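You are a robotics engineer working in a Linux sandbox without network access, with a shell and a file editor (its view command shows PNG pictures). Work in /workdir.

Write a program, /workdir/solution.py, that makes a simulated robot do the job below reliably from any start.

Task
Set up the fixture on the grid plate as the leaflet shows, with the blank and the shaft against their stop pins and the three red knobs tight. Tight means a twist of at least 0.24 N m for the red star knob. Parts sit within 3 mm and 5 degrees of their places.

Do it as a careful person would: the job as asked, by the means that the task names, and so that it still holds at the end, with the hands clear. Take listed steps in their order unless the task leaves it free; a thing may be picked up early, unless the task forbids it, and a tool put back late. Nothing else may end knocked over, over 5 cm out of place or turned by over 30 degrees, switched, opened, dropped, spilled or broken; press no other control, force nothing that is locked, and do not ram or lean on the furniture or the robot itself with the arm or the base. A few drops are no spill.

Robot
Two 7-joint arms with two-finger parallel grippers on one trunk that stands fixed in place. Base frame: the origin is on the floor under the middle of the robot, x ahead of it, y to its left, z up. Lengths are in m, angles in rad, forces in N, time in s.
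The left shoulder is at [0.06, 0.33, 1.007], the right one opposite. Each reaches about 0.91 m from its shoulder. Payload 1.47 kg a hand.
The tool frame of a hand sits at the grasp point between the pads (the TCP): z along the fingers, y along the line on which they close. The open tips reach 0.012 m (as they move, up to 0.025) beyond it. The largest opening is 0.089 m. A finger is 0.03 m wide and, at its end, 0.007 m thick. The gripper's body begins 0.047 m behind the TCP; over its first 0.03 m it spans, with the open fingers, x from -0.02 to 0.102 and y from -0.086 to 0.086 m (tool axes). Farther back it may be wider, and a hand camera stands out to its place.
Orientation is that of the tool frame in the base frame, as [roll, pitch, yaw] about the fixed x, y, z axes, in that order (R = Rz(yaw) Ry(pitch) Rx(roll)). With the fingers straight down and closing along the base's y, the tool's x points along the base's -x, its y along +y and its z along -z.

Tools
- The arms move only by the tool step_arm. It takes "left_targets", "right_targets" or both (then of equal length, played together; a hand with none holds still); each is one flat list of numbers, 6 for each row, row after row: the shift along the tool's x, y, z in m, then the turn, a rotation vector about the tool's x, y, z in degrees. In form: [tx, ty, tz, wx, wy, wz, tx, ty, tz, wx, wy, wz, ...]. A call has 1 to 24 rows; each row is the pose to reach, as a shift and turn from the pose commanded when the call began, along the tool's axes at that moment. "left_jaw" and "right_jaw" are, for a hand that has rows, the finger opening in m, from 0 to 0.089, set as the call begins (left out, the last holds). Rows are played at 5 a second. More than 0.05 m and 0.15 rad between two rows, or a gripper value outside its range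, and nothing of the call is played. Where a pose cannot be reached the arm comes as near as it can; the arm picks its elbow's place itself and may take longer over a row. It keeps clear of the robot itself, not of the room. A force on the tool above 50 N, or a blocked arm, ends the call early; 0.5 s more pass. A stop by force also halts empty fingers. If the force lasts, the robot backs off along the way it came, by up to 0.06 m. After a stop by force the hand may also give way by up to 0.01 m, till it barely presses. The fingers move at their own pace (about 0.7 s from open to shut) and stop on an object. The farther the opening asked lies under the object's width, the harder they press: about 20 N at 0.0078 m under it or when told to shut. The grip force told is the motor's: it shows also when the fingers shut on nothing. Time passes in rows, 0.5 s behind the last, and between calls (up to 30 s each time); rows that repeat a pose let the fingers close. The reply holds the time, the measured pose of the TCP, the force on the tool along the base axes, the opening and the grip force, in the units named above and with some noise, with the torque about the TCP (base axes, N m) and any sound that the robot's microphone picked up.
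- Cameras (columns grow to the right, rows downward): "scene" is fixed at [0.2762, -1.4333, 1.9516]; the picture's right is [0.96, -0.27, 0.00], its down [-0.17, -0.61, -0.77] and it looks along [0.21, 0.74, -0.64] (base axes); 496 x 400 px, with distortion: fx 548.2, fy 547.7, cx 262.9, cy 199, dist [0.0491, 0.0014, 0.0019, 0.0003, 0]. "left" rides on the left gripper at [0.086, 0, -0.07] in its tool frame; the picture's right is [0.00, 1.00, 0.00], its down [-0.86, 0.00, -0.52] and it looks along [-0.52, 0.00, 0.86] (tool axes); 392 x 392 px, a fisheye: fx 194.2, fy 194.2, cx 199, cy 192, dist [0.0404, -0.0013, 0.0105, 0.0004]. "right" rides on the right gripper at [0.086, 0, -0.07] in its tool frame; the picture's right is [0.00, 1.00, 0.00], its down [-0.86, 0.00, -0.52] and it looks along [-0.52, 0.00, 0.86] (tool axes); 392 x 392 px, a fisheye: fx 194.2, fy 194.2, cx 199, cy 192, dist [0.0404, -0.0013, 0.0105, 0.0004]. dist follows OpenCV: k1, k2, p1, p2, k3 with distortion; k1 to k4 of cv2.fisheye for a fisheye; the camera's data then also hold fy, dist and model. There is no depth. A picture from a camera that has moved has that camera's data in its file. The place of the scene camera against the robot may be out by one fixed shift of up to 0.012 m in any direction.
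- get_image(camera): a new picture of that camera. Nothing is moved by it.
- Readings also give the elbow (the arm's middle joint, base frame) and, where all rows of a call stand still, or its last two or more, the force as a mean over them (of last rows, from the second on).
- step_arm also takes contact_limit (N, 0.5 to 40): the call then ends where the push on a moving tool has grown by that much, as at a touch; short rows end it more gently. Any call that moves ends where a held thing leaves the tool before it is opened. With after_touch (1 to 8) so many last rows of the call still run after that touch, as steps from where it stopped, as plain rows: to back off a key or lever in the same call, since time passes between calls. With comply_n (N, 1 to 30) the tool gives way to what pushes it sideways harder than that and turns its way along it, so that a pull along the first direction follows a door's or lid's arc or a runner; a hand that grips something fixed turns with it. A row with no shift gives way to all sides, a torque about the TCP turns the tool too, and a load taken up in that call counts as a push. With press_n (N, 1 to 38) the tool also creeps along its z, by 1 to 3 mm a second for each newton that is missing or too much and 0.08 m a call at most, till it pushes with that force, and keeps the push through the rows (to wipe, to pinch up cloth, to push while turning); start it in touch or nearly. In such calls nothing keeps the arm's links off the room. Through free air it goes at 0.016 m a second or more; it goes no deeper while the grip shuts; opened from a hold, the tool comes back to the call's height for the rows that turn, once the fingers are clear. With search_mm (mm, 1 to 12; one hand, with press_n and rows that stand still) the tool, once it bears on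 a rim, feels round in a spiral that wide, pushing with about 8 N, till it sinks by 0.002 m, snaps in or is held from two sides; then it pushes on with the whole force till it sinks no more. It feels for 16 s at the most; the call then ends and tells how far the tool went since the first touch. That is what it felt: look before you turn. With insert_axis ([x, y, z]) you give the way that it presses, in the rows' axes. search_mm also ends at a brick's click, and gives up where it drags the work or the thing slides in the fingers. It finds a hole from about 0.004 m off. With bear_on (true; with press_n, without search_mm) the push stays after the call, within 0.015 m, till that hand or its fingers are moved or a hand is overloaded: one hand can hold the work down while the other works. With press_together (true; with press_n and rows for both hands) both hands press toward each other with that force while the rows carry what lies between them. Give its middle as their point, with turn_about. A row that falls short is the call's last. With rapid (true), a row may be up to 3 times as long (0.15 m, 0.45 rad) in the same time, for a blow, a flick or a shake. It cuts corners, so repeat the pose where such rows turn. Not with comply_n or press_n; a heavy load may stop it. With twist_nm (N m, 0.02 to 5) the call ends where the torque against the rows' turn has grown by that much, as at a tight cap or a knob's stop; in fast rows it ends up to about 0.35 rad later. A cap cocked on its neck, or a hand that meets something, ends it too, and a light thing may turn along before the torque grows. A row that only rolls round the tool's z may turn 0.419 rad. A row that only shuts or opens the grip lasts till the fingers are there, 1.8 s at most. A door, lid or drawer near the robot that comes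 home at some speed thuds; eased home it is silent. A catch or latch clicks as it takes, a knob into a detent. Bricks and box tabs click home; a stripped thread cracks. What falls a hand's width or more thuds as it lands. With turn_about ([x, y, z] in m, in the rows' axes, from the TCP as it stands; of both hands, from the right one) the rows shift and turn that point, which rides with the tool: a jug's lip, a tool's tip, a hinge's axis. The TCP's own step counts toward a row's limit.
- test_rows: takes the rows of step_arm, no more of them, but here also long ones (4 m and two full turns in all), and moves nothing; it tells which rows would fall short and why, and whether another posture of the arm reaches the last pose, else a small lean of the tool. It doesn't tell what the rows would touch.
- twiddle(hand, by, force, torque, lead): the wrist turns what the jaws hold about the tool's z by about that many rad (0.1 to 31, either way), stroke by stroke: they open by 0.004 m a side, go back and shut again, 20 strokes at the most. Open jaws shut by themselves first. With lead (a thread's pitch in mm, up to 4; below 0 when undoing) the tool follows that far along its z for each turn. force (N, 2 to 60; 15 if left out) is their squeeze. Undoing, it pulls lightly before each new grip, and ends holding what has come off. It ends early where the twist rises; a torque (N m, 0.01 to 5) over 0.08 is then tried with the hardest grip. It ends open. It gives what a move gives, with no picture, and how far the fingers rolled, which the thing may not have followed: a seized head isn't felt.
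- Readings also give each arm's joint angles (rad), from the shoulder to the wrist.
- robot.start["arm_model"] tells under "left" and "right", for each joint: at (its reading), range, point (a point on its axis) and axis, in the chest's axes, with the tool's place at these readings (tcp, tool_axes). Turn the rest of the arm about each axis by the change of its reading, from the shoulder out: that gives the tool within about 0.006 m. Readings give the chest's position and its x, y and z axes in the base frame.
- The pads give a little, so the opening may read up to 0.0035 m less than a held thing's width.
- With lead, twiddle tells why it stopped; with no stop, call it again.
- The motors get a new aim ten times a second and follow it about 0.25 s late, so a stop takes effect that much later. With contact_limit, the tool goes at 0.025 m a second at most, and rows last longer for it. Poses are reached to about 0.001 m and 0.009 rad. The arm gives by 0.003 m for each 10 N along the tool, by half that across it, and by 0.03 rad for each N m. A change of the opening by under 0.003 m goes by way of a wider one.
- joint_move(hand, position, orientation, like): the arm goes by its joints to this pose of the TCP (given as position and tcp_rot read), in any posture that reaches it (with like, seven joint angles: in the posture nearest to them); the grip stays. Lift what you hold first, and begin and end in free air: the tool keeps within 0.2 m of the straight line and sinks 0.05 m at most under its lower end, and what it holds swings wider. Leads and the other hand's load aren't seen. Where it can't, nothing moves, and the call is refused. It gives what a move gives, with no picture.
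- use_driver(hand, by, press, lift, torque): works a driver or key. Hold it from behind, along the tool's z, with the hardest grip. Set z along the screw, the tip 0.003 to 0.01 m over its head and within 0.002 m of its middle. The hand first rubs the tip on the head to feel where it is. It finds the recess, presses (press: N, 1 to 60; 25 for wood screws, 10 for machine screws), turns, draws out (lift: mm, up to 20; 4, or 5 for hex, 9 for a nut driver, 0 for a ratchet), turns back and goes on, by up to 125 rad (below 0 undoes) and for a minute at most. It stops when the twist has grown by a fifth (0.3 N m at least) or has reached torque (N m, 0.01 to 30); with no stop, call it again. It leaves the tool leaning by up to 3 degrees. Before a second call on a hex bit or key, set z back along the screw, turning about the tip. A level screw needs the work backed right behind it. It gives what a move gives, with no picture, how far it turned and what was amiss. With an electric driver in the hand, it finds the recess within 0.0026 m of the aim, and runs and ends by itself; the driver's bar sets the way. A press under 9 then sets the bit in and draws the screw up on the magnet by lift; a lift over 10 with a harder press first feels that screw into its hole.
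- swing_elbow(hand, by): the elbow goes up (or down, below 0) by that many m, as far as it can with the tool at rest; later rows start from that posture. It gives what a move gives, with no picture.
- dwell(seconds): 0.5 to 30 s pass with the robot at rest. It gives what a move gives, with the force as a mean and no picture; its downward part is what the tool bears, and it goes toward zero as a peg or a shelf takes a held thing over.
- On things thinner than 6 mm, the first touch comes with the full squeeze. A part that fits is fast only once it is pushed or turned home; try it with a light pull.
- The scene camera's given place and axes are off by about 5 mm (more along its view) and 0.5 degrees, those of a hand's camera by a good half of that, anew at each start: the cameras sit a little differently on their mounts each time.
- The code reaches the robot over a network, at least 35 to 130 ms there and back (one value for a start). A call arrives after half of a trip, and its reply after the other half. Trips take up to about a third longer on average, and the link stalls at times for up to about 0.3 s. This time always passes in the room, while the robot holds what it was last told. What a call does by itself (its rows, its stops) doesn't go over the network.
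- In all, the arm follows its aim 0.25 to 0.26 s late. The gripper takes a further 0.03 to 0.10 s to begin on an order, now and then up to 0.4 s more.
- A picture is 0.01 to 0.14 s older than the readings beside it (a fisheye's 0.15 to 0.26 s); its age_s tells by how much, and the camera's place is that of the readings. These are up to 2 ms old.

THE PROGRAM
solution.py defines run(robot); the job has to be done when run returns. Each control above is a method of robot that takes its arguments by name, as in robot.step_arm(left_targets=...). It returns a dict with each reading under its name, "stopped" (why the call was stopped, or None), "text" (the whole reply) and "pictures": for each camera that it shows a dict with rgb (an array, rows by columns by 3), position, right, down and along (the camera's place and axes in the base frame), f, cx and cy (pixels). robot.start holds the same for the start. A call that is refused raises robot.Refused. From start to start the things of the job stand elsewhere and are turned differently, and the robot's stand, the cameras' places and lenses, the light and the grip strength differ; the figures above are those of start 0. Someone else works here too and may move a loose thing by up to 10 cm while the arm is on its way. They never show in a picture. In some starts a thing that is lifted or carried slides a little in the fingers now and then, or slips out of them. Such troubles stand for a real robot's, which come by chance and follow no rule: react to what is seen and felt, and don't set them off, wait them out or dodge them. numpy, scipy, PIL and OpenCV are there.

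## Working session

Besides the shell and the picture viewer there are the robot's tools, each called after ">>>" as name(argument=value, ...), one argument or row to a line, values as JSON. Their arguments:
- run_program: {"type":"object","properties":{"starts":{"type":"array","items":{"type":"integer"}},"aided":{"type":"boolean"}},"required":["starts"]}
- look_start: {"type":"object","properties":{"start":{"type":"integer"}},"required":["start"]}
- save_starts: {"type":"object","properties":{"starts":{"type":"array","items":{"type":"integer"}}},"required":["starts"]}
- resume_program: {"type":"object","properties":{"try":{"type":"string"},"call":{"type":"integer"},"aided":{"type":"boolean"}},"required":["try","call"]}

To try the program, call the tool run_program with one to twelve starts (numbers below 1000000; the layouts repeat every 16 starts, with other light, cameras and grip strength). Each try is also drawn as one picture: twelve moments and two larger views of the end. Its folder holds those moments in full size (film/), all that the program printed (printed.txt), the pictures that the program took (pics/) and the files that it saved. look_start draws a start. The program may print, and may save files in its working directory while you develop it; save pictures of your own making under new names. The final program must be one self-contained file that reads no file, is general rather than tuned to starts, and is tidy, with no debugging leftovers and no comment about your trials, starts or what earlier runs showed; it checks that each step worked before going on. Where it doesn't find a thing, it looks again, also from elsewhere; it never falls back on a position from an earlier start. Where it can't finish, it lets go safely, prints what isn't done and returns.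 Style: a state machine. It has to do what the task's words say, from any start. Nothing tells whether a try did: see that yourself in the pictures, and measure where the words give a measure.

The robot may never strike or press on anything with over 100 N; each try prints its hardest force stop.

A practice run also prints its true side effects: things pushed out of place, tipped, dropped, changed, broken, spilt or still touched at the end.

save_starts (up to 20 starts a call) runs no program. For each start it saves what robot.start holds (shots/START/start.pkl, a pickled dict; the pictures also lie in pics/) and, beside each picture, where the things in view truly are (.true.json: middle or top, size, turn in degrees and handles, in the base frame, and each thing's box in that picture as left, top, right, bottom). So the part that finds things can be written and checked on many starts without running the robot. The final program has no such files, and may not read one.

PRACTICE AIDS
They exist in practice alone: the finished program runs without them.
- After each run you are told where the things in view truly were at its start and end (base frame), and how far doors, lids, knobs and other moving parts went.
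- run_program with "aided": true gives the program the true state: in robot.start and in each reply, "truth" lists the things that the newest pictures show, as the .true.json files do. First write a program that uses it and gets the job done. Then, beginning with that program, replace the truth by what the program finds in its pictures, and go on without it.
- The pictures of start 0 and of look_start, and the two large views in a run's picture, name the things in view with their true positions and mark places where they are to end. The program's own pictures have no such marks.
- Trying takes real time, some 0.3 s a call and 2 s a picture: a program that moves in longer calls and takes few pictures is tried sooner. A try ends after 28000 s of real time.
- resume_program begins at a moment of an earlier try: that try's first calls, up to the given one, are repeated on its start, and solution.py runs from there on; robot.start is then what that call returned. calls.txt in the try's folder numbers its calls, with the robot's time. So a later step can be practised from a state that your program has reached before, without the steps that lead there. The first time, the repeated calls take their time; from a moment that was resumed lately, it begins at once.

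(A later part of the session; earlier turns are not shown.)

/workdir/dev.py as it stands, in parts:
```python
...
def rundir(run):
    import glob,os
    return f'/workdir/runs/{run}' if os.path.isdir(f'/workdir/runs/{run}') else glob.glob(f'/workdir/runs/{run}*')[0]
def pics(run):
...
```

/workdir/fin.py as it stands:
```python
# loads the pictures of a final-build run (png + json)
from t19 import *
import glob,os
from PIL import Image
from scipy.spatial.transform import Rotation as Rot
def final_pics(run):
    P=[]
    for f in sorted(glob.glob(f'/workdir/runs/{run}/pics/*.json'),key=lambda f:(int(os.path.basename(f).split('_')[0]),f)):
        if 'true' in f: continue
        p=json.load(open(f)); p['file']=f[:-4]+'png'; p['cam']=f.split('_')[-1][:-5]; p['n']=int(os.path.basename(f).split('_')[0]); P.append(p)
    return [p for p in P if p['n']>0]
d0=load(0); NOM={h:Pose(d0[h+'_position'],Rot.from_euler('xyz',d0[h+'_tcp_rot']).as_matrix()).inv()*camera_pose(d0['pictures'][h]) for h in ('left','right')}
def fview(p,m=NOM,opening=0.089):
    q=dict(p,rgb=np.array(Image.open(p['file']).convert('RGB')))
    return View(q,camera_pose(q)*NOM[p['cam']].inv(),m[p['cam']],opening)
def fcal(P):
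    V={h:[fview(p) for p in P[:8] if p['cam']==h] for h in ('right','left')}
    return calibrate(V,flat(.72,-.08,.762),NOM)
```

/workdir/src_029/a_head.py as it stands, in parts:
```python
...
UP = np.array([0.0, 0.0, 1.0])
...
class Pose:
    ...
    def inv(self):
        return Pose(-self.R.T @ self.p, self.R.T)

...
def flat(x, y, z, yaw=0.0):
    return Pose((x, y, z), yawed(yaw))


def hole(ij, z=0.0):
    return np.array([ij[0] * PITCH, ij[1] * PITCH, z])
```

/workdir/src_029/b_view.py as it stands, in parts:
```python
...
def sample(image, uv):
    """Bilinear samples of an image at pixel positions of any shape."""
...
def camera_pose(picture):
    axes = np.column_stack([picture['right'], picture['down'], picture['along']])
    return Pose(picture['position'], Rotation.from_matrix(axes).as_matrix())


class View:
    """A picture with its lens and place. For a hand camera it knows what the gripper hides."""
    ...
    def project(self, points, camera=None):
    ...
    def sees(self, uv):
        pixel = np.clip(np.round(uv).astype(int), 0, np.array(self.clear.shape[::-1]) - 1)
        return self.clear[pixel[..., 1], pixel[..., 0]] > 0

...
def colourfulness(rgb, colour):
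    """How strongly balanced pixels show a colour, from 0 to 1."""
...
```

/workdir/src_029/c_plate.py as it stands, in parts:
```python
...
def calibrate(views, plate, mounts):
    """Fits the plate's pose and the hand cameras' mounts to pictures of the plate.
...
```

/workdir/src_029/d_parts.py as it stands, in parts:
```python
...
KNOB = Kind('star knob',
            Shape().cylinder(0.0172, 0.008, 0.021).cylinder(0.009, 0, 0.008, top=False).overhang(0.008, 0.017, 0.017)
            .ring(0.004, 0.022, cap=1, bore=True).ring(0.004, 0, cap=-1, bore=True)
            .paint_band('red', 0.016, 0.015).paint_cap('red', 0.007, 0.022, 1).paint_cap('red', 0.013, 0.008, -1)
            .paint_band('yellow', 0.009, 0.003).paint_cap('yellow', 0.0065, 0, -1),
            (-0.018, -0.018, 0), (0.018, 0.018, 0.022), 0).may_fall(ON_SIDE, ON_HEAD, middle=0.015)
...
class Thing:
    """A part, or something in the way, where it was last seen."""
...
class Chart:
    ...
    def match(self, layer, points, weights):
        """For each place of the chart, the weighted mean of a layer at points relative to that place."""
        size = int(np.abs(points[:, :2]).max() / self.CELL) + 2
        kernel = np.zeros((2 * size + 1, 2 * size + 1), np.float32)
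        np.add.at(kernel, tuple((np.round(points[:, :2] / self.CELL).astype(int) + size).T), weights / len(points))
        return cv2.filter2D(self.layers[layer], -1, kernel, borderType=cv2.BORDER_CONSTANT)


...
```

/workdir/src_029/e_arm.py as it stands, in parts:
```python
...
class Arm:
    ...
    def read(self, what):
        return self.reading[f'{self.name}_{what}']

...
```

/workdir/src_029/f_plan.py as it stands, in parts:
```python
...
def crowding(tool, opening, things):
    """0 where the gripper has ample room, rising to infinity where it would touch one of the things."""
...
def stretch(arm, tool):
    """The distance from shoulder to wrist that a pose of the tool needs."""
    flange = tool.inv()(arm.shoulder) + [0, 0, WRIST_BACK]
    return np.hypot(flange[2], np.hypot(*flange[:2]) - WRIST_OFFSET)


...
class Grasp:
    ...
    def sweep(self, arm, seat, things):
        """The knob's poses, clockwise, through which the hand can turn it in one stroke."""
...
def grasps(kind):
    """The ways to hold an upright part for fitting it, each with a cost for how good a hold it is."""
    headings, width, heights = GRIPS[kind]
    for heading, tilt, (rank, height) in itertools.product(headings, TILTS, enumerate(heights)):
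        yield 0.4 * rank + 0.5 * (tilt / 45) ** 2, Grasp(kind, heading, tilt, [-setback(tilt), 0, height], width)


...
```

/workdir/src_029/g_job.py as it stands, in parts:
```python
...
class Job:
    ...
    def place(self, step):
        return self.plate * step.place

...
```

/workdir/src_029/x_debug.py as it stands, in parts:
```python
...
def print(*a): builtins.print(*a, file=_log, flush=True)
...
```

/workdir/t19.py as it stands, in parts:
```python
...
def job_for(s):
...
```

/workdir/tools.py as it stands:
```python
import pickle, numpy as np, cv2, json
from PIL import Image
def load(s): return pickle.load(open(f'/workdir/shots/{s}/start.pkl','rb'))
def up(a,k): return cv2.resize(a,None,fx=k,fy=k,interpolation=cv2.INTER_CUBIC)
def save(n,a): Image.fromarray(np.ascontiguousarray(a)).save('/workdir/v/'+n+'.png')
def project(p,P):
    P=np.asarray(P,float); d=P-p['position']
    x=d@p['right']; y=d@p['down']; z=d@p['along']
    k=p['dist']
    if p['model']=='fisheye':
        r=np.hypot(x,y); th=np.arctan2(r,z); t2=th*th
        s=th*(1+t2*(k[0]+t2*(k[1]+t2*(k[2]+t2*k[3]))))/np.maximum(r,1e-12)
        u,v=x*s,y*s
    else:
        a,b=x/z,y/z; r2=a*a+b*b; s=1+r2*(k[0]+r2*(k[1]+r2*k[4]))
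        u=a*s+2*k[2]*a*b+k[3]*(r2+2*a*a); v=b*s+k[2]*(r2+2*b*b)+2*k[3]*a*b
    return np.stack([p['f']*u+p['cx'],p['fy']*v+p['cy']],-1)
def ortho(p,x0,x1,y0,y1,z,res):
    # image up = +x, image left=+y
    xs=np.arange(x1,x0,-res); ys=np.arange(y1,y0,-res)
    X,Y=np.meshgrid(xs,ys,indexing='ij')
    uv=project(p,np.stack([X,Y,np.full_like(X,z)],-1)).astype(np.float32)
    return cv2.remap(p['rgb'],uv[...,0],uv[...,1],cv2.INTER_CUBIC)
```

```bash
cd /workdir && sed -n 1,140p src/b_view.py; sed -n 1,30p t19.py; cat dev.py | head -60
```

```text
# ---------------------------------------------------------------- pictures

def tip_depth(opening):
    """How far the fingertips stand beyond the TCP: they swing on links as they close."""
    sine = (0.03547 - (0.089 - opening) / 2) / 0.055
    return 0.055 * np.sqrt(1 - sine ** 2) - 0.030


def box_corners(low, high):
    return np.array([[x, y, z] for x in (low[0], high[0]) for y in (low[1], high[1])
                     for z in (low[2], high[2])])


def sample(image, uv):
    """Bilinear samples of an image at pixel positions of any shape."""
    shape = uv.shape[:-1]
    uv = uv.reshape(-1, 2).astype(np.float32)
    count = len(uv)
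    uv = np.pad(uv, ((0, -count % 512 or 512 * (count == 0)), (0, 0))).reshape(-1, 512, 2)
    out = cv2.remap(image, uv[..., 0], uv[..., 1], cv2.INTER_LINEAR, borderMode=cv2.BORDER_REPLICATE)
    return out.reshape(-1, *image.shape[2:])[:count].reshape(*shape, *image.shape[2:])


def camera_pose(picture):
    axes = np.column_stack([picture['right'], picture['down'], picture['along']])
    return Pose(picture['position'], Rotation.from_matrix(axes).as_matrix())


class View:
    """A picture with its lens and place. For a hand camera it knows what the gripper hides."""

    def __init__(self, picture, tool=None, mount=None, opening=0.089):
        self.focal = np.array([picture['f'], picture.get('fy', picture['f'])])
        self.centre = np.array([picture['cx'], picture['cy']])
        self.dist = np.array(picture['dist'], float)
        self.fisheye = picture['model'] == 'fisheye'
        self.tool, self.opening = tool, opening
        self.camera = camera_pose(picture) if tool is None else tool * mount
        rgb = picture['rgb'].astype(np.float32)
        self.clear = self._clear_mask(rgb.shape[:2])
        self.rgb = self._balanced(rgb)
        self.soft = cv2.GaussianBlur(np.sqrt(self.rgb + 0.05), (0, 0), 0.6)

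    def _clear_mask(self, shape):
        mask = np.zeros(shape, np.uint8)
        mask[2:-2, 2:-2] = 1
        if self.tool is None:
            return mask
        v, u = np.indices(shape)
        mask[np.hypot(u - self.centre[0], v - self.centre[1]) > 1.10 * self.focal[0]] = 0
        mask[int(self.centre[1] + 0.60 * self.focal[1]):] = 0
        half, tip = self.opening / 2, tip_depth(self.opening)
        for side in (-1, 1):
            for low, high in (((-0.016, half - 0.0005, tip - 0.040), (0.016, half + 0.010, tip + 0.001)),
                              ((-0.018, half, -0.060), (0.018, half + 0.024, tip - 0.036)),
                              ((-0.018, half, -0.060), (0.018, 0.090, tip - 0.050))):
                corners = box_corners(low, high) * [1, side, 1]
                hull = cv2.convexHull(np.round(self.project(self.tool(corners))).astype(np.int32))
                cv2.fillConvexPoly(mask, hull, 0)
        return cv2.erode(mask, np.ones((3, 3), np.uint8))

    def _balanced(self, rgb):
        """The picture scaled so that its commonest colour, the grey of the bench, is (1, 1, 1)."""
        pixels = rgb[self.clear > 0][::3] + 2.0
        tint = np.log(pixels[:, [0, 2]] / pixels[:, [1]])
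        counts, a, b = np.histogram2d(*tint.T, bins=60, range=[(-0.7, 0.5), (-0.5, 0.7)])
        i, j = np.unravel_index(cv2.GaussianBlur(counts, (0, 0), 1.5).argmax(), counts.shape)
        grey = np.linalg.norm(tint - [a[i] + 0.01, b[j] + 0.01], axis=1) < 0.08
        return ((rgb + 2.0) / np.median(pixels[grey], axis=0)).astype(np.float32)

    def project(self, points, camera=None):
        camera = camera or self.camera
        x, y, z = np.moveaxis((np.asarray(points) - camera.p) @ camera.R, -1, 0)
        k = self.dist
        if self.fisheye:
            r = np.maximum(np.hypot(x, y), 1e-9)
            theta = np.arctan2(r, z)
            t2 = np.minimum(theta, 1.6) ** 2
            scale = theta * (1 + t2 * (k[0] + t2 * (k[1] + t2 * (k[2] + t2 * k[3])))) / r
        else:
            z = np.maximum(z, 1e-3)
            r2 = (x * x + y * y) / (z * z)
            scale = (1 + r2 * (k[0] + r2 * k[1])) / z
        return np.stack([x * scale, y * scale], -1) * self.focal + self.centre

    def sees(self, uv):
        pixel = np.clip(np.round(uv).astype(int), 0, np.array(self.clear.shape[::-1]) - 1)
        return self.clear[pixel[..., 1], pixel[..., 0]] > 0

    def from_above(self, x, y, z):
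        """The picture laid onto the level z over the grid x, y; and where that is in view."""
        grid = np.stack([*np.meshgrid(x, y, indexing='ij'), np.full((len(x), len(y)), z)], -1)
        uv = self.project(grid)
        return sample(self.rgb, uv), self.sees(uv)


def colourfulness(rgb, colour):
    """How strongly balanced pixels show a colour, from 0 to 1."""
    r, g, b = np.moveaxis(np.log(rgb + 0.12), -1, 0)
    tint = np.abs(r - g) + np.abs(g - b)
    if colour == 'red':
        strength = (r - np.maximum(g, b)) - np.maximum(g - b - 0.1, 0)
    elif colour == 'blue':
        strength = b - np.maximum(r, g)
    elif colour == 'yellow':
        strength = np.minimum(r, g) - b - np.maximum(r - g - 0.15, 0) - 0.1
    elif colour == 'black':
        strength = np.minimum(1.3 * (0.1 - g), 1.0 - 2 * tint)
    elif colour == 'steel':
        strength = np.minimum(1.0 - 2.5 * tint, 1.5 * (0.5 - g))
    else:
        strength = np.minimum(0.9 - 2.5 * tint, 0.6 + g)
    return np.clip(strength / 0.45, 0, 1)


def circle(centre, radius, count):
    """Points and tangents of a level circle."""
    angle = (np.arange(count) + 0.5) * 2 * np.pi / count
    radial = np.column_stack([np.cos(angle), np.sin(angle), 0 * angle])
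    return np.asarray(centre) + radius * radial, np.cross(UP, radial)


def find_edges(view, points, tangents, reach):
    """For points on a model's outline: the picture's edge within `reach` pixels across it.

    Returns the edge's pixel, the direction across it, and a weight (0 where there is none).
    """
    uv = view.project(points)
    along = unit(view.project(points + 2e-4 * tangents) - uv)
    across = along[:, ::-1] * [1, -1]
    steps = np.arange(-reach - 1.0, reach + 1.01, 0.5)
    spots = uv[:, None] + steps[:, None] * across[:, None]
    profile = sum(sample(view.soft, spots + s * along[:, None]) for s in (-0.8, 0, 0.8)) / 3
    slope = np.sqrt(np.mean((profile[:, 2:] - profile[:, :-2]) ** 2, -1))
    steps = steps[1:-1]
    peak = (slope[:, 1:-1] >= slope[:, :-2]) & (slope[:, 1:-1] > slope[:, 2:])
    merit = peak * np.sqrt(slope[:, 1:-1]) * np.exp(-0.5 * (steps[1:-1] / reach) ** 2)
    best, rows = merit.argmax(1) + 1, np.arange(len(uv))
from dev import *
import time,builtins
g=src('a_head','b_view','c_plate','d_parts','e_arm','f_plan','g_job'); g['builtins']=builtins; globals().update(g)
np.set_printoptions(precision=3,suppress=True,linewidth=200)
LOG=[]
g['print']=lambda *a: LOG.append(a)
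class Fake:
    Refused=KeyError
    def __init__(s,st): s.start=load(st)
def job_for(s):
    J=Job(Fake(s)); T=truth0(s)
    J.plate=flat(0.72,-0.08,0.762); foot=J.plate.shifted(-PLATE_THICKNESS*UP)
    J.furniture=[Thing(BENCH,foot),Thing(PLATE,foot)]+[Thing(PLATE_CLAMP,foot*flat(0,side*0.1555,0)) for side in (-1,1)]+[Thing(STUD,J.plate*Pose(hole(ij))) for ij in STUDS]
    pads=[t for t in T if 'pad' in t['name']]; yaw=wrap(pads[0]['yaw']+90,180)
    c=np.mean([t['centre'] for t in pads],0); rack=flat(*(c-yawed(yaw)@[-0.0582,0.051,0])[:2],0.74,yaw)
    J.furniture.append(Thing(RACK,rack)); J.stock=[Thing(k,rack*flat(*xy,RACK_THICKNESS)) for k,xy in RACK_SLOTS]
    for t in T:
        c=np.array(t['centre'])
        if 'blank' in t['name']: J.stock.append(Thing(BLANK,flat(*c[:2],0.74,t['yaw']+90)))
        if 'shaft' in t['name']:
            J.stock.append(Thing(SHAFT,flat(*c[:2],0.748,t['yaw']+90))); J.cradle=flat(*c[:2],0.74,t['yaw']+90); J.furniture.append(Thing(CRADLE,J.cradle))
        if 'strap' in t['name']: J.stock.append(Thing(STRAP,flat(*c[:2],0.74,t['yaw'])))
        if 'knob' in t['name']: J.stock.append(Thing(KNOB,flat(*c[:2],0.74)))
    rng=np.random.default_rng(s)
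    for k in (STRAP,KNOB):
        while sum(t.kind is k for t in J.stock)<3:
            t=Thing(k,flat(rng.uniform(.55,.72),rng.uniform(-.55,-.27),0.74,-90))
            if min(o.gap(t.pose(k.points)).min() for o in J.things() if o.kind is not BENCH)>0.02: J.stock.append(t)
    J.check_loose_parts=J.plan
    return J
import pickle,sys,numpy as np,cv2,json
from tools import up,save,load
def src(*names):
    g={}
    for n in names: exec(compile(open(f'/workdir/src/{n}.py').read(),n,'exec'),g)
    return g
def gam(a,g=0.7): return (255*(np.clip(a,0,255)/255.)**g).astype(np.uint8)
def setup(g,run,start):
    Pose=g['Pose']; from scipy.spatial.transform import Rotation as Rot
    P=pickle.load(open(f'/workdir/runs/{run}/pics.pkl','rb'))
    d=load(start%16); nom={}
    for h in ('left','right'):
        T=Pose(d[h+'_position'],Rot.from_euler('xyz',d[h+'_tcp_rot']).as_matrix())
        nom[h]=T.inv()*g['camera_pose'](d['pictures'][h])
    def view(i,m=nom):
        p=P[i];h=p['cam']
        return g['View'](p,g['camera_pose'](p)*nom[h].inv(),m[h],p['state'][h+'_opening'])
    return P,nom,view
def rundir(run):
    import glob,os
    return f'/workdir/runs/{run}' if os.path.isdir(f'/workdir/runs/{run}') else glob.glob(f'/workdir/runs/{run}*')[0]
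def pics(run):
    import glob
    P=[]
    for n in sorted(glob.glob(rundir(run)+'/pics*.pkl')):
        f=open(n,'rb')
        while True:
            try: P.append(pickle.load(f))
            except EOFError: break
    return P
def setup2(g,run,start):
    Pose=g['Pose']; from scipy.spatial.transform import Rotation as Rot
    P=pics(run); nom={}
    for h in ('left','right'):
        M=[Pose(p['state'][h+'_position'],Rot.from_euler('xyz',p['state'][h+'_tcp_rot']).as_matrix()).inv()*g['camera_pose'](p) for p in P if p['cam']==h][:1]
        if M: nom[h]=M[0]
    def view(i,m=nom):
        p=P[i];h=p['cam']
        return g['View'](p,g['camera_pose'](p)*nom[h].inv(),m[h],p['state'][h+'_opening'])
    return P,nom,view

def truth0(s):
    seen={}
    for c in ('scene','left','right'):
        for t in json.load(open(f'/workdir/shots/{s%16}/pics/000_{c}.true.json'))['things']: seen[(t['name'],tuple(t['centre']))]=t
    return list(seen.values())
def draw(view,items,k=3,g=0.7):
    im=up(gam(view.rgb*100,g),k).copy()
    for kind,pose in items:
        p,_=kind.outline(pose,view.camera.p)
        for u,v in (view.project(p)+0.5)*k-0.5: cv2.circle(im,(int(round(u)),int(round(v))),0 if k<4 else 1,(0,255,0),-1)
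    return im
```

```bash
cd /workdir && cat > t44.py <<'EOF'
# knob lobe phase from pictures vs twist curves (run 030)
from fin import *
import re
def lobes(centre,views,z=0.020):
    ang=np.arange(84)*2*np.pi/84; rad=np.arange(0.013,0.0215,0.0004)
    pts=centre+z*UP+rad[:,None,None]*np.stack([np.cos(ang),np.sin(ang),0*ang],-1)
    out=[]
    for v in views:
        uv=v.project(pts)
        if not v.sees(uv).all(): out.append(np.nan); continue
        red=colourfulness(sample(v.rgb,uv),'red').sum(0)*0.4
        out.append(np.mean(red*np.exp(7j*ang))*2)
    return np.array(out)
def dview(p,m=NOM): return View(p,camera_pose(p)*NOM[p['cam']].inv(),m[p['cam']],p['state'][p['cam']+'_opening'])
def load30(run):
    P=pics(run); V={h:[dview(p) for p in P[:8] if p['cam']==h] for h in ('right','left')}
    plate,mounts,_=calibrate(V,flat(.72,-.08,.762),NOM); return P,plate,mounts
if __name__=='__main__':
  for run in sys.argv[1:]:
    P,plate,mounts=load30(run); L=open(rundir(run)+'/log.txt').read().split('\n'); last=[]; builtins.print(run); seated=False
    for i,l in enumerate(L):
        m=re.match(r'  #\d+ pic (\d+)',l)
        if m: last.append(int(m.group(1)))
        if l.startswith('M ') and l.split()[1][:4] in ('seat','tigh','rest'):
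            V=[dview(P[k],mounts) for k in last[-4:]]; t=l[:12]
            for ij in ((2,3),(-2,3)):
                c=lobes(plate(hole(ij,0.060)),V); t+=' | '+' '.join('%5.1f(%.2f)'%(np.degrees(np.angle(x))/7%(360/7),abs(x)) for x in c)
            builtins.print(t)
EOF
timeout 500 python3 t44.py 030_start143 030_start128 030_start138
```

```text
030_start143
M seatedF    |  23.1(0.25)  17.4(0.06)  20.2(0.15)  21.4(0.63) |  21.6(0.00)  27.5(0.01)   nan(nan)   nan(nan)
M seatedN    |  23.1(0.27)  13.2(0.05)  19.5(0.19)  21.0(0.59) |   0.1(0.14)   1.2(0.63)   nan(nan)   nan(nan)
M tightF     |   8.4(0.20)   5.5(0.17)  12.1(0.15)   9.1(0.56) |   1.1(0.22)   0.9(0.65)   nan(nan)   nan(nan)
M tightN     |   9.5(0.21)   6.1(0.15)  11.8(0.14)   8.8(0.58) |  28.3(0.19)  28.1(0.63)   nan(nan)   nan(nan)
M tightF     |   5.6(0.22)   2.8(0.18)   7.7(0.15)   6.7(0.58) |   nan(nan)  28.2(0.61)   nan(nan)   nan(nan)
M tightN     |   5.4(0.23)   3.0(0.18)   8.3(0.18)   6.9(0.59) |  25.4(0.17)  25.7(0.64)   nan(nan)   nan(nan)
M rested     |   5.7(0.25)   4.1(0.19)   7.2(0.15)   6.4(0.56) |  27.3(0.18)  25.4(0.61)   nan(nan)   nan(nan)
030_start128
M seatedF    |  10.6(0.24)   1.7(0.10)   8.5(0.11)   8.7(0.64) |   nan(nan)  35.5(0.04)   nan(nan)   nan(nan)
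M seatedN    |   9.1(0.32)   2.9(0.14)   9.1(0.14)   9.1(0.60) |  17.3(0.16)  16.2(0.61)   nan(nan)   nan(nan)
M tightF     |   1.2(0.29)  51.1(0.19)   2.7(0.16)   2.0(0.62) |  16.2(0.18)  16.0(0.64)   nan(nan)   nan(nan)
M tightN     |   2.2(0.34)  50.8(0.17)   1.3(0.15)   1.6(0.64) |  46.7(0.22)  46.8(0.66)   nan(nan)   nan(nan)
M tightF     |  41.4(0.35)  45.3(0.17)  42.1(0.16)  42.4(0.68) |  47.4(0.20)  46.8(0.64)   nan(nan)   nan(nan)
M tightN     |  42.1(0.33)  46.0(0.18)  42.1(0.18)  42.3(0.68) |  46.2(0.24)  46.1(0.64)   nan(nan)   nan(nan)
M rested     |  43.4(0.30)  44.0(0.18)  43.5(0.18)  42.2(0.68) |  46.7(0.21)  46.0(0.65)   nan(nan)   nan(nan)
030_start138
M seatedN    |  29.4(0.02)  38.8(0.01)  38.0(0.01)  28.2(0.03) |  30.6(0.13)  30.9(0.63)   nan(nan)   nan(nan)
M seatedF    |  44.0(0.31)  45.0(0.18)  45.4(0.19)  44.8(0.67) |  32.5(0.18)  31.8(0.62)   nan(nan)   nan(nan)
M tightN     |  44.3(0.28)  45.5(0.19)  44.6(0.19)  43.8(0.65) |   5.2(0.16)   5.7(0.59)   nan(nan)   nan(nan)
M tightF     |  37.0(0.40)  41.4(0.15)  36.6(0.18)  35.9(0.67) |   4.4(0.16)   5.8(0.60)   nan(nan)   nan(nan)
M tightN     |  35.9(0.37)  41.4(0.19)  36.1(0.16)  36.1(0.70) |   2.8(0.17)   3.1(0.60)   nan(nan)   nan(nan)
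M tightF     |  28.9(0.31)  36.4(0.08)  27.0(0.17)  28.0(0.68) |   1.3(0.19)   3.2(0.58)   nan(nan)   nan(nan)
M rested     |  28.7(0.33)  38.9(0.09)  26.4(0.15)  28.1(0.72) |   2.5(0.19)   3.4(0.55)   nan(nan)   nan(nan)
```

```bash
cd /workdir && awk '/^== tighten/{n++} n==2' runs/030_start143/log.txt | cut -c1-165 | head -42; awk '/^== tighten/{n++} n==2' runs/025_start112/log.txt | cut -c1-165 | head -36
```

```text
== tighten the star knob at row -2, column 3
  #703 1329.7 step r n13 [0.6606, 0.0106, 0.9029] [67.2, -0.0, -0.0] F[0.5, 0.4, 0.1] T[-0.01, 0.02, 0.0] o0.0466 g0.0 q[0.4, 0.9, 0.1, 0.9, -0.1, 1.4, -0.6] {'right
  #704 1332.9 step r n9 [0.6583, 0.0096, 0.8508] [67.2, -0.0, -0.0] F[-0.5, -0.3, -0.3] T[-0.02, 0.0, 0.0] o0.0466 g0.1 q[0.4, 0.9, 0.1, 1.0, -0.1, 1.2, -0.6] {'cont
  #705 1334.1 step r n3 [0.6604, 0.0107, 0.8517] [67.2, -0.0, -0.0] F[-0.4, 0.0, 0.0] T[0.01, 0.02, -0.03] o0.0466 g0.0 q[0.4, 0.9, 0.1, 1.0, -0.1, 1.2, -0.6]   
  #706 1335.3 step r n3 [0.6592, 0.01, 0.8523] [67.2, -0.0, -0.0] F[-0.4, 0.3, -0.1] T[0.01, 0.0, -0.01] o0.0466 g0.0 q[0.4, 0.9, 0.1, 1.0, -0.1, 1.2, -0.6]   
  #707 1336.6 step r n3 [0.66, 0.0113, 0.8513] [67.2, -0.0, -0.0] F[0.3, 0.8, 0.5] T[-0.02, 0.02, 0.04] o0.0466 g0.0 q[0.4, 0.9, 0.1, 1.0, -0.1, 1.2, -0.6]   
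  #708 1337.8 step r n3 [0.6596, 0.0105, 0.8512] [67.2, -0.0, -0.0] F[-0.4, 0.2, 0.9] T[-0.01, 0.0, 0.0] o0.0466 g0.2 q[0.4, 0.9, 0.1, 1.0, -0.1, 1.2, -0.6]   
  #709 1339.1 step r n2 [0.66, 0.0103, 0.8513] [67.2, -0.0, -0.1] F[0.5, 0.3, 0.6] T[-0.02, -0.05, 0.02] o0.0357 g24.1 q[0.4, 0.9, 0.1, 1.0, -0.1, 1.2, -0.6] {'right
  #710 1339.9 step r n1 [0.66, 0.0103, 0.8513] [66.4, -0.0, -0.1] F[0.4, 0.4, 1.6] T[-0.04, -0.01, 0.08] o0.0357 g23.6 q[0.4, 0.9, 0.1, 1.0, -0.1, 1.2, -0.6]   
  #711 1340.8 step r n1 [0.66, 0.0103, 0.8513] [65.5, -0.0, -0.1] F[0.3, -0.4, 0.0] T[0.0, -0.03, 0.18] o0.0357 g23.6 q[0.4, 0.9, 0.1, 1.0, -0.1, 1.2, -0.6]   
  #712 1341.6 step r n1 [0.66, 0.0103, 0.8513] [64.5, -0.0, -0.1] F[0.2, -0.8, -0.6] T[0.05, 0.0, 0.11] o0.0357 g24.2 q[0.4, 0.9, 0.1, 1.0, -0.1, 1.2, -0.6]   
  #713 1343.2 step r n1 [0.66, 0.0103, 0.8513] [63.5, -0.0, -0.1] F[-0.4, 0.4, -2.5] T[-0.03, -0.04, 0.09] o0.0357 g23.6 q[0.4, 0.9, 0.1, 1.0, -0.1, 1.2, -0.5]   
  #714 1344.0 step r n1 [0.66, 0.0103, 0.8513] [62.5, -0.0, -0.2] F[0.7, -0.3, -3.4] T[0.0, -0.03, 0.13] o0.0357 g23.9 q[0.4, 0.9, 0.1, 1.0, -0.1, 1.2, -0.5]   
  #715 1344.9 step r n1 [0.66, 0.0103, 0.8513] [61.6, -0.0, -0.2] F[2.3, 0.4, -4.1] T[-0.01, 0.06, 0.14] o0.0357 g23.7 q[0.4, 0.9, 0.1, 1.0, -0.1, 1.2, -0.5]   
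  #716 1345.7 step r n1 [0.66, 0.0103, 0.8513] [60.5, -0.0, -0.2] F[3.4, 0.0, -4.5] T[0.03, 0.03, 0.19] o0.0357 g24.1 q[0.4, 0.9, 0.1, 1.0, -0.1, 1.2, -0.5]   
  #717 1346.6 step r n1 [0.66, 0.0103, 0.8512] [59.6, -0.0, -0.1] F[0.8, -1.0, -3.2] T[0.04, -0.03, 0.17] o0.0357 g23.8 q[0.4, 0.9, 0.1, 1.0, -0.1, 1.2, -0.5]   
  #718 1347.4 step r n1 [0.66, 0.0103, 0.8512] [58.6, -0.0, -0.1] F[2.3, 0.7, -4.7] T[0.01, 0.02, 0.22] o0.0357 g24.5 q[0.5, 0.9, 0.1, 1.0, -0.1, 1.2, -0.5]   
  #719 1348.3 step r n1 [0.66, 0.0103, 0.8512] [57.3, 0.1, -0.1] F[2.1, -0.4, -1.3] T[0.02, 0.04, 0.16] o0.0357 g23.5 q[0.5, 0.9, 0.1, 1.0, -0.1, 1.2, -0.4]   
  #720 1349.1 step r n1 [0.66, 0.0103, 0.8512] [56.5, 0.1, -0.1] F[0.6, -1.1, -1.5] T[0.01, 0.02, 0.15] o0.0357 g23.8 q[0.5, 0.9, 0.1, 1.0, -0.1, 1.2, -0.4]   
  #721 1350.0 step r n1 [0.6601, 0.0103, 0.8512] [55.3, 0.1, -0.1] F[-0.1, 1.2, -0.3] T[0.02, -0.01, 0.19] o0.0357 g24.0 q[0.5, 0.9, 0.1, 1.0, -0.1, 1.2, -0.4]   
  #722 1350.8 step r n1 [0.6601, 0.0103, 0.8512] [54.6, -0.0, -0.1] F[0.6, 0.6, -2.2] T[0.01, -0.06, 0.13] o0.0357 g24.2 q[0.5, 0.9, 0.1, 1.0, -0.1, 1.2, -0.4]   
  #723 1351.6 step r n1 [0.6601, 0.0103, 0.8512] [53.5, -0.0, -0.1] F[0.2, -0.1, -2.4] T[0.08, -0.04, 0.19] o0.0357 g23.5 q[0.5, 0.9, 0.1, 1.0, -0.1, 1.2, -0.4]   
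  #724 1352.5 step r n1 [0.6601, 0.0103, 0.8512] [52.7, -0.0, -0.1] F[-0.2, 0.6, -2.7] T[0.01, 0.02, 0.21] o0.0357 g23.5 q[0.5, 0.9, 0.1, 1.0, -0.1, 1.2, -0.4]   
  #725 1353.3 step r n1 [0.6601, 0.0103, 0.8513] [51.4, -0.1, -0.1] F[0.0, -0.4, -2.9] T[-0.03, 0.02, 0.22] o0.0357 g23.5 q[0.5, 0.9, 0.1, 1.0, -0.1, 1.2, -0.3]   
  #726 1354.2 step r n1 [0.6602, 0.0104, 0.8514] [50.6, -0.1, -0.1] F[0.2, 0.3, -1.3] T[0.03, 0.0, 0.21] o0.0357 g23.4 q[0.5, 0.9, 0.1, 1.0, -0.1, 1.2, -0.3]   
  #727 1355.0 step r n1 [0.6603, 0.0105, 0.8515] [49.4, -0.1, 0.0] F[0.3, -0.4, -0.8] T[-0.01, 0.01, 0.22] o0.035 g23.2 q[0.5, 0.9, 0.1, 1.0, -0.1, 1.2, -0.3]   
  #728 1355.8 step r n1 [0.6602, 0.0104, 0.8515] [48.6, -0.0, 0.0] F[2.0, 2.0, 0.1] T[0.02, -0.01, 0.1] o0.035 g23.2 q[0.5, 0.9, 0.1, 1.0, -0.1, 1.2, -0.3]   
  #729 1356.7 step r n1 [0.6601, 0.0102, 0.8515] [47.5, 0.1, 0.0] F[-1.1, 0.3, -0.2] T[-0.05, 0.03, 0.18] o0.035 g22.9 q[0.5, 0.9, 0.1, 1.0, -0.1, 1.2, -0.3]   
  #730 1357.5 step r n1 [0.6601, 0.0102, 0.8516] [46.5, -0.0, -0.0] F[0.4, -0.1, -0.2] T[0.04, -0.07, 0.19] o0.035 g22.5 q[0.5, 0.9, 0.1, 1.0, -0.1, 1.2, -0.3]   
  #731 1358.3 step r n1 [0.66, 0.0101, 0.8516] [45.7, 0.1, 0.0] F[2.5, 0.8, -0.1] T[0.05, 0.04, 0.24] o0.035 g22.4 q[0.5, 0.9, 0.1, 1.0, -0.1, 1.2, -0.3]   
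  #732 1359.2 step r n1 [0.66, 0.0101, 0.8516] [44.5, 0.1, 0.0] F[2.7, -0.1, 0.0] T[0.04, 0.03, 0.2] o0.035 g22.7 q[0.5, 0.9, 0.1, 1.0, -0.1, 1.2, -0.2]   
  #733 1360.0 step r n1 [0.66, 0.0101, 0.8516] [43.5, 0.2, -0.0] F[2.4, 0.9, -0.3] T[0.04, 0.04, 0.3] o0.035 g22.3 q[0.5, 0.9, 0.1, 1.0, -0.1, 1.2, -0.2]   
  #734 1360.9 step r n1 [0.6599, 0.01, 0.8516] [42.8, 0.2, -0.0] F[3.2, 0.1, 0.4] T[0.08, 0.03, 0.22] o0.0349 g23.0 q[0.5, 0.9, 0.1, 1.0, -0.1, 1.2, -0.2]   
  #735 1361.7 step r n1 [0.6599, 0.01, 0.8516] [41.8, 0.2, -0.0] F[3.7, 0.6, -0.3] T[0.05, 0.08, 0.25] o0.0349 g22.1 q[0.5, 0.9, 0.1, 1.0, -0.1, 1.2, -0.2]   
  #736 1362.6 step r n1 [0.6599, 0.01, 0.8516] [40.7, 0.3, -0.0] F[3.3, 1.4, -1.0] T[0.02, 0.0, 0.26] o0.0349 g22.6 q[0.5, 0.9, 0.1, 1.0, -0.1, 1.2, -0.2]   
  #737 1363.4 step r n1 [0.6598, 0.01, 0.8516] [39.5, -0.1, -0.2] F[3.3, -0.4, -0.3] T[0.14, 0.04, 0.26] o0.0349 g22.4 q[0.5, 0.9, 0.1, 1.0, -0.1, 1.2, -0.1]   
  #738 1364.3 step r n1 [0.6598, 0.01, 0.8516] [38.6, -0.0, -0.2] F[4.2, 0.4, 0.5] T[0.05, 0.1, 0.29] o0.0349 g22.4 q[0.5, 0.9, 0.1, 1.0, -0.1, 1.2, -0.1]   
  #739 1365.1 step r n1 [0.6598, 0.01, 0.8516] [37.5, -0.0, -0.1] F[4.0, 0.1, -0.2] T[0.03, 0.01, 0.28] o0.0349 g22.2 q[0.5, 0.9, 0.1, 1.0, -0.1, 1.2, -0.1]   
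  #740 1365.9 step r n1 [0.6598, 0.0099, 0.8516] [36.6, 0.1, -0.1] F[2.8, -0.3, -0.1] T[0.03, -0.06, 0.33] o0.0349 g22.2 q[0.5, 0.9, 0.1, 1.0, -0.1, 1.2, -0.1]   
  #741 1366.8 step r n1 [0.6597, 0.0099, 0.8517] [35.5, 0.1, -0.1] F[3.5, 0.2, -0.3] T[-0.06, 0.01, 0.35] o0.0349 g22.3 q[0.5, 0.9, 0.1, 1.0, -0.0, 1.2, -0.1]   
twists [0.0, 0.08, 0.18, 0.11, 0.09, 0.13, 0.14, 0.19, 0.17, 0.22, 0.16, 0.15, 0.19, 0.13, 0.19, 0.21, 0.22, 0.21, 0.22, 0.1, 0.18, 0.19, 0.24, 0.2, 0.3, 0.22, 0.25,
  #742 1368.8 step r n2 [0.6593, 0.0105, 0.8513] [35.0, 0.1, -0.1] F[-0.2, -0.4, 0.0] T[0.06, -0.02, -0.02] o0.0469 g0.0 q[0.5, 0.9, 0.1, 1.0, -0.0, 1.2, -0.1] {'rig
== tighten the star knob at row 0, column -2
  #941 1870.0 step r n11 [0.7194, -0.1407, 0.8997] [53.4, -0.1, -0.2] F[0.0, 0.6, 0.2] T[0.01, 0.02, -0.01] o0.047 g0.0 q[0.2, 0.9, 0.1, 0.9, -0.1, 1.3, -0.6] {'righ
  #942 1872.9 step r n8 [0.7205, -0.1384, 0.8514] [53.9, 0.1, 0.3] F[-0.9, -0.1, 0.4] T[0.0, -0.02, 0.03] o0.047 g0.0 q[0.2, 0.9, 0.1, 1.0, -0.1, 1.2, -0.6] {'contac
  #943 1874.0 step r n3 [0.7211, -0.1394, 0.8514] [53.9, 0.1, 0.2] F[0.8, 0.2, 0.9] T[0.0, 0.0, 0.0] o0.047 g0.0 q[0.2, 0.9, 0.1, 1.0, -0.1, 1.2, -0.6]   
  #944 1875.2 step r n3 [0.7202, -0.1399, 0.8504] [53.9, 0.1, 0.2] F[0.4, -0.3, -0.3] T[0.0, 0.0, -0.02] o0.047 g0.1 q[0.2, 0.9, 0.1, 1.0, -0.1, 1.2, -0.6]   
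  #945 1876.4 step r n3 [0.721, -0.1393, 0.8514] [53.9, 0.1, 0.2] F[-0.2, 0.2, -0.8] T[0.02, -0.01, 0.01] o0.047 g0.0 q[0.2, 0.9, 0.1, 1.0, -0.1, 1.2, -0.6]   
  #946 1877.5 step r n3 [0.7196, -0.1391, 0.8523] [53.9, 0.1, 0.2] F[0.2, 0.0, 0.2] T[-0.02, -0.03, 0.05] o0.047 g0.0 q[0.2, 0.9, 0.1, 1.0, -0.1, 1.2, -0.6]   
  #947 1878.7 step r n3 [0.7206, -0.1402, 0.8509] [53.9, 0.1, 0.2] F[-0.2, -0.5, -0.2] T[0.02, 0.02, 0.0] o0.047 g0.1 q[0.2, 0.9, 0.1, 1.0, -0.1, 1.2, -0.6]   
  #948 1879.8 step r n3 [0.7198, -0.1393, 0.851] [53.9, 0.1, 0.2] F[-0.9, -0.4, -0.1] T[0.03, 0.0, -0.02] o0.047 g0.0 q[0.2, 0.9, 0.1, 1.0, -0.1, 1.2, -0.6]   
  #949 1881.0 step r n2 [0.7203, -0.1397, 0.8512] [53.9, 0.1, 0.1] F[1.5, -0.2, 0.9] T[-0.02, 0.02, -0.01] o0.035 g26.4 q[0.2, 0.9, 0.1, 1.0, -0.1, 1.2, -0.6] {'righ
  #950 1881.8 step r n1 [0.7203, -0.1397, 0.8512] [52.9, 0.1, 0.1] F[1.8, -0.5, -0.1] T[0.06, 0.0, 0.1] o0.035 g26.1 q[0.2, 0.9, 0.1, 1.0, -0.1, 1.2, -0.6]   
  #951 1882.5 step r n1 [0.7205, -0.1397, 0.851] [52.1, -0.0, 0.1] F[-2.7, -2.4, 0.6] T[0.05, 0.05, 0.11] o0.035 g26.6 q[0.2, 0.9, 0.1, 1.0, -0.1, 1.2, -0.6]   
  #952 1883.3 step r n1 [0.7204, -0.1397, 0.851] [50.8, 0.2, 0.1] F[-0.8, -1.7, 0.9] T[-0.02, 0.13, 0.16] o0.035 g26.8 q[0.2, 0.9, 0.1, 1.0, -0.0, 1.2, -0.6]   
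  #953 1884.0 step r n1 [0.7204, -0.1397, 0.851] [50.0, 0.2, 0.1] F[0.7, -1.5, -0.3] T[-0.02, 0.04, 0.16] o0.035 g26.7 q[0.2, 0.9, 0.1, 1.0, -0.0, 1.2, -0.6]   
  #954 1884.8 step r n1 [0.7204, -0.1397, 0.851] [49.1, 0.2, 0.1] F[0.0, -1.2, -0.3] T[0.03, -0.02, 0.18] o0.035 g27.4 q[0.2, 0.9, 0.1, 1.0, -0.0, 1.2, -0.6]   
  #955 1885.5 step r n1 [0.7204, -0.1397, 0.851] [47.9, 0.2, 0.1] F[-0.4, -1.4, -0.9] T[-0.03, -0.04, 0.19] o0.035 g27.1 q[0.3, 0.9, 0.1, 1.0, -0.0, 1.2, -0.5]   
  #956 1886.3 step r n1 [0.7204, -0.1397, 0.851] [47.1, 0.2, 0.1] F[2.6, -1.2, 0.9] T[0.01, 0.0, 0.22] o0.035 g26.8 q[0.3, 0.9, 0.0, 1.0, -0.0, 1.2, -0.5]   
  #957 1887.0 step r n1 [0.7204, -0.1397, 0.851] [46.0, 0.2, 0.1] F[1.9, -1.1, -0.5] T[0.01, 0.0, 0.17] o0.035 g26.8 q[0.3, 0.9, 0.0, 1.0, -0.0, 1.2, -0.5]   
  #958 1887.8 step r n1 [0.7204, -0.1397, 0.851] [45.1, 0.2, 0.1] F[2.4, -0.9, -0.2] T[0.06, -0.02, 0.27] o0.035 g26.7 q[0.3, 0.9, 0.0, 1.0, -0.0, 1.2, -0.5]   
  #959 1888.6 step r n1 [0.7204, -0.1397, 0.851] [44.1, 0.2, 0.1] F[3.1, -1.7, 0.0] T[-0.01, 0.04, 0.21] o0.035 g27.5 q[0.3, 0.9, 0.0, 1.0, -0.0, 1.2, -0.5]   
  #960 1889.3 step r n1 [0.7205, -0.1397, 0.851] [42.9, 0.2, 0.1] F[3.1, -2.6, -0.4] T[0.15, 0.11, 0.18] o0.035 g27.1 q[0.3, 0.9, 0.0, 1.0, -0.0, 1.2, -0.5]   
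  #961 1890.1 step r n1 [0.7205, -0.1398, 0.851] [42.2, 0.2, 0.1] F[2.8, -1.0, -0.2] T[0.04, 0.07, 0.23] o0.035 g26.8 q[0.3, 0.9, 0.0, 1.0, -0.0, 1.2, -0.4]   
  #962 1890.9 step r n1 [0.7205, -0.1398, 0.851] [40.9, 0.2, 0.1] F[3.8, -2.2, -0.3] T[0.08, -0.01, 0.24] o0.035 g26.7 q[0.3, 0.9, 0.0, 1.0, -0.0, 1.2, -0.4]   
  #963 1891.7 step r n1 [0.7205, -0.1398, 0.851] [40.3, 0.2, 0.1] F[2.5, -2.3, 0.2] T[0.11, -0.01, 0.21] o0.035 g27.2 q[0.3, 0.9, 0.0, 1.0, -0.0, 1.2, -0.4]   
  #964 1892.5 step r n1 [0.7205, -0.1398, 0.851] [39.0, 0.2, 0.1] F[2.9, -1.6, -0.2] T[-0.02, -0.03, 0.17] o0.035 g27.2 q[0.3, 0.9, 0.0, 1.0, -0.0, 1.2, -0.4]   
  #965 1893.2 step r n1 [0.7205, -0.1398, 0.851] [38.3, 0.3, 0.1] F[1.8, -2.2, 0.0] T[-0.04, -0.03, 0.25] o0.035 g26.0 q[0.3, 0.9, 0.0, 1.0, -0.0, 1.2, -0.4]   
  #966 1894.0 step r n1 [0.7205, -0.1398, 0.851] [37.0, 0.3, 0.1] F[1.6, -1.6, 0.0] T[-0.04, -0.08, 0.22] o0.035 g27.1 q[0.3, 0.9, 0.0, 1.0, -0.0, 1.2, -0.4]   
  #967 1894.7 step r n1 [0.7205, -0.1398, 0.851] [36.1, 0.3, 0.1] F[1.6, -2.8, 0.1] T[0.06, 0.04, 0.26] o0.035 g26.9 q[0.3, 0.9, 0.0, 1.0, -0.0, 1.2, -0.3]   
  #968 1895.5 step r n1 [0.7205, -0.1398, 0.851] [35.4, 0.3, 0.1] F[2.0, -1.8, 0.3] T[0.1, 0.07, 0.27] o0.035 g26.9 q[0.3, 0.9, 0.0, 1.0, -0.0, 1.2, -0.3]   
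  #969 1896.2 step r n1 [0.7205, -0.1398, 0.851] [34.1, 0.4, 0.1] F[1.8, -2.7, -0.3] T[0.01, 0.07, 0.34] o0.035 g26.4 q[0.3, 0.9, 0.0, 1.0, -0.0, 1.2, -0.3]   
  #970 1897.0 step r n1 [0.7204, -0.1398, 0.851] [33.2, 0.3, 0.1] F[1.8, -1.7, 0.7] T[-0.02, 0.02, 0.27] o0.035 g27.0 q[0.3, 0.9, 0.0, 1.0, -0.0, 1.2, -0.3]   
  #971 1897.7 step r n1 [0.7205, -0.1398, 0.851] [32.1, 0.1, 0.0] F[3.3, -1.3, 0.0] T[0.05, 0.09, 0.24] o0.035 g27.1 q[0.3, 0.9, 0.0, 1.0, -0.0, 1.2, -0.3]   
  #972 1898.5 step r n1 [0.7205, -0.1398, 0.851] [31.3, 0.1, -0.1] F[2.9, -1.7, 0.3] T[0.15, -0.01, 0.25] o0.035 g26.9 q[0.3, 0.9, 0.0, 1.0, -0.0, 1.2, -0.3]   
  #973 1899.3 step r n1 [0.7205, -0.1397, 0.8509] [30.2, 0.1, -0.2] F[3.5, -2.1, -0.5] T[0.11, -0.05, 0.37] o0.035 g26.8 q[0.3, 0.9, -0.0, 1.0, -0.0, 1.2, -0.2]   
  #974 1900.0 step r n1 [0.7205, -0.1398, 0.8509] [29.2, -0.0, -0.2] F[3.1, -2.5, -0.5] T[-0.11, -0.01, 0.31] o0.035 g27.1 q[0.3, 0.9, -0.0, 1.0, 0.0, 1.2, -0.2]   
twists [0.0, 0.1, 0.11, 0.16, 0.16, 0.18, 0.19, 0.22, 0.17, 0.27, 0.21, 0.18, 0.23, 0.24, 0.21, 0.17, 0.25, 0.22, 0.26, 0.27, 0.34, 0.27, 0.24, 0.25, 0.37, 0.31] 27.
```

```bash
cd /workdir && cat > t45.py <<'EOF'
from t19 import *
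J=job_for(0); J.stock=[]
for st in J.steps: st.thing=Thing(st.kind,J.place(st))
for st in J.steps[-3:]:
    things=[t for t in J.things() if t is not st.thing]
    for name,arm in J.arms.items():
        for cost,grasp in grasps(KNOB):
            sw=grasp.sweep(arm,J.place(st),things)
            if sw:
                mid=sw[len(sw)//2]*grasp.tool
                builtins.print(st,name,grasp.tilt,len(sw),round(sw[0].yaw),round(sw[-1].yaw),'stretch %.3f'%stretch(arm,mid),'crowd %.2f'%crowding(mid,grasp.open,things),'score %.2f'%(cost+20/(len(sw)+.1)), np.round(grasp.tool.p*1000,1))
EOF
timeout 300 python3 t45.py
```

```text
the star knob at row 2, column 3 right 25 7 48 3 stretch 0.621 crowd 0.00 score 2.97 [-3.4  0.  33.4]
the star knob at row 2, column 3 right 30 11 63 -12 stretch 0.603 crowd 0.00 score 2.02 [-4.2  0.  33.6]
the star knob at row 2, column 3 right 35 13 70 -20 stretch 0.586 crowd 0.00 score 1.83 [-6.7  0.  33.5]
the star knob at row 2, column 3 right 40 15 78 -27 stretch 0.570 crowd 0.00 score 1.72 [-9.2  0.  33.3]
the star knob at row 2, column 3 right 45 15 78 -27 stretch 0.557 crowd 0.00 score 1.82 [-11.6   0.   32.8]
the star knob at row 2, column 3 left 25 9 6 -54 stretch 0.613 crowd 0.00 score 2.35 [-3.4  0.  33.4]
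the star knob at row 2, column 3 left 30 11 14 -61 stretch 0.595 crowd 0.00 score 2.02 [-4.2  0.  33.6]
the star knob at row 2, column 3 left 35 13 21 -69 stretch 0.577 crowd 0.00 score 1.83 [-6.7  0.  33.5]
the star knob at row 2, column 3 left 40 15 29 -76 stretch 0.562 crowd 0.00 score 1.72 [-9.2  0.  33.3]
the star knob at row 2, column 3 left 45 15 29 -76 stretch 0.549 crowd 0.00 score 1.82 [-11.6   0.   32.8]
the star knob at row 0, column -2 right 0 23 99 -66 stretch 0.618 crowd 0.25 score 0.87 [ 0.   0.  29.3]
the star knob at row 0, column -2 right 8 23 99 -66 stretch 0.582 crowd 0.25 score 0.88 [-0.9  0.  31.2]
the star knob at row 0, column -2 right 15 23 99 -66 stretch 0.552 crowd 0.25 score 0.92 [-1.8  0.  32.4]
the star knob at row 0, column -2 right 20 23 99 -66 stretch 0.531 crowd 0.26 score 0.96 [-2.6  0.  33. ]
the star knob at row 0, column -2 right 25 23 99 -66 stretch 0.512 crowd 0.27 score 1.02 [-3.4  0.  33.4]
the star knob at row 0, column -2 right 30 23 99 -66 stretch 0.494 crowd 0.28 score 1.09 [-4.2  0.  33.6]
the star knob at row 0, column -2 right 35 23 99 -66 stretch 0.476 crowd 0.29 score 1.17 [-6.7  0.  33.5]
the star knob at row 0, column -2 right 40 23 99 -66 stretch 0.461 crowd 0.31 score 1.26 [-9.2  0.  33.3]
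the star knob at row 0, column -2 right 45 23 99 -66 stretch 0.448 crowd 0.32 score 1.37 [-11.6   0.   32.8]
the star knob at row 0, column -2 left 30 7 -13 -58 stretch 0.617 crowd 0.28 score 3.04 [-4.2  0.  33.6]
the star knob at row 0, column -2 left 35 11 2 -73 stretch 0.600 crowd 0.29 score 2.10 [-6.7  0.  33.5]
the star knob at row 0, column -2 left 40 13 10 -80 stretch 0.584 crowd 0.31 score 1.92 [-9.2  0.  33.3]
the star knob at row 0, column -2 left 45 13 10 -80 stretch 0.571 crowd 0.32 score 2.03 [-11.6   0.   32.8]
the star knob at row -2, column 3 right 0 23 112 -53 stretch 0.620 crowd 0.24 score 0.87 [ 0.   0.  29.3]
the star knob at row -2, column 3 right 8 23 112 -53 stretch 0.585 crowd 0.21 score 0.88 [-0.9  0.  31.2]
the star knob at row -2, column 3 right 15 23 112 -53 stretch 0.554 crowd 0.14 score 0.92 [-1.8  0.  32.4]
the star knob at row -2, column 3 right 20 23 112 -53 stretch 0.534 crowd 0.09 score 0.96 [-2.6  0.  33. ]
the star knob at row -2, column 3 right 25 23 112 -53 stretch 0.515 crowd 0.04 score 1.02 [-3.4  0.  33.4]
the star knob at row -2, column 3 right 30 23 112 -53 stretch 0.497 crowd 0.01 score 1.09 [-4.2  0.  33.6]
the star knob at row -2, column 3 right 35 23 112 -53 stretch 0.479 crowd 0.01 score 1.17 [-6.7  0.  33.5]
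the star knob at row -2, column 3 right 40 23 112 -53 stretch 0.464 crowd 0.02 score 1.26 [-9.2  0.  33.3]
the star knob at row -2, column 3 right 45 23 112 -53 stretch 0.451 crowd 0.02 score 1.37 [-11.6   0.   32.8]
the star knob at row -2, column 3 left 0 23 54 -111 stretch 0.611 crowd 0.23 score 0.87 [ 0.   0.  29.3]
the star knob at row -2, column 3 left 8 23 54 -111 stretch 0.575 crowd 0.18 score 0.88 [-0.9  0.  31.2]
the star knob at row -2, column 3 left 15 23 54 -111 stretch 0.545 crowd 0.11 score 0.92 [-1.8  0.  32.4]
the star knob at row -2, column 3 left 20 23 54 -111 stretch 0.524 crowd 0.06 score 0.96 [-2.6  0.  33. ]
the star knob at row -2, column 3 left 25 23 54 -111 stretch 0.505 crowd 0.02 score 1.02 [-3.4  0.  33.4]
the star knob at row -2, column 3 left 30 23 54 -111 stretch 0.487 crowd 0.00 score 1.09 [-4.2  0.  33.6]
the star knob at row -2, column 3 left 35 23 54 -111 stretch 0.470 crowd 0.00 score 1.17 [-6.7  0.  33.5]
the star knob at row -2, column 3 left 40 23 54 -111 stretch 0.454 crowd 0.00 score 1.26 [-9.2  0.  33.3]
the star knob at row -2, column 3 left 45 23 54 -111 stretch 0.441 crowd 0.01 score 1.37 [-11.6   0.   32.8]
```

```bash
cd /workdir && python3 - <<'EOF'
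from dev import *
P=pics('030_start143'); print(P[50]['state'].keys()); print({k:v for k,v in P[50]['state'].items() if 'right' in k})
import re,glob
for f in sorted(glob.glob('runs/030_start*/log.txt')):
    L=open(f).read()
    g=[float(x) for x in re.findall(r'o0\.035\d g(\d+\.\d)',L)]
    print(f[-11:-8],np.median(g))
EOF
grep -n "mean" runs/030_start143/log.txt | head -3; cat r0.py r1.py | head -50
```

```text
dict_keys(['stopped', 't', 'left_position', 'left_tcp_rot', 'left_wrist_force', 'left_mean force', 'left_ft_torque', 'left_opening', 'left_grasp_force', 'left_joint angles', 'left_elbow', 'right_position', 'right_tcp_rot', 'right_wrist_force', 'right_mean force', 'right_ft_torque', 'right_opening', 'right_grasp_force', 'right_joint angles', 'right_elbow', "right joints allow a turn about the tool's z of", 'chest position', 'chest axes'])
{'right_position': [0.6728, -0.0415, 0.8757], 'right_tcp_rot': [-3.136, -0.52, 0.436], 'right_wrist_force': [0.6, -0.3, -0.3], 'right_mean force': [-0.31, 0.19, -0.1], 'right_ft_torque': [0.02, -0.01, -0.01], 'right_opening': 0.0885, 'right_grasp_force': 0.1, 'right_joint angles': [0.517, 0.517, -0.079, 1.831, 0.117, 0.278, -0.082], 'right_elbow': [0.2264, -0.2398, 1.2335], "right joints allow a turn about the tool's z of": [3.84, -3.665]}
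128 23.9
132 26.8
137 27.8
138 27.8
141 27.8
142 21.8
143 23.8
145 25.9
SKIP=12
def run(robot):
    robot=Spy(robot)
    try:
        r=robot.dwell(seconds=0.5)
        robot.start=dict(r); robot.start['arm_model']={h:{'point':[[0.06,s*0.33,0]]} for h,s in (('left',1),('right',-1))}
        robot.start['pictures']=robot.get_image(camera='scene')['pictures']
        globals()['spot_plate']=lambda v: flat(0.72,-0.08,0.762)
        job=Job(robot); orig=job.find_plate
        def find_plate():
            nxt=orig()
            for st in job.steps[:SKIP]: st.thing=Thing(st.kind,job.place(st))
            return nxt
        job.find_plate=find_plate
        job.run()
    except Exception:
        import traceback; print(traceback.format_exc()); builtins.print(traceback.format_exc()[-600:])
```

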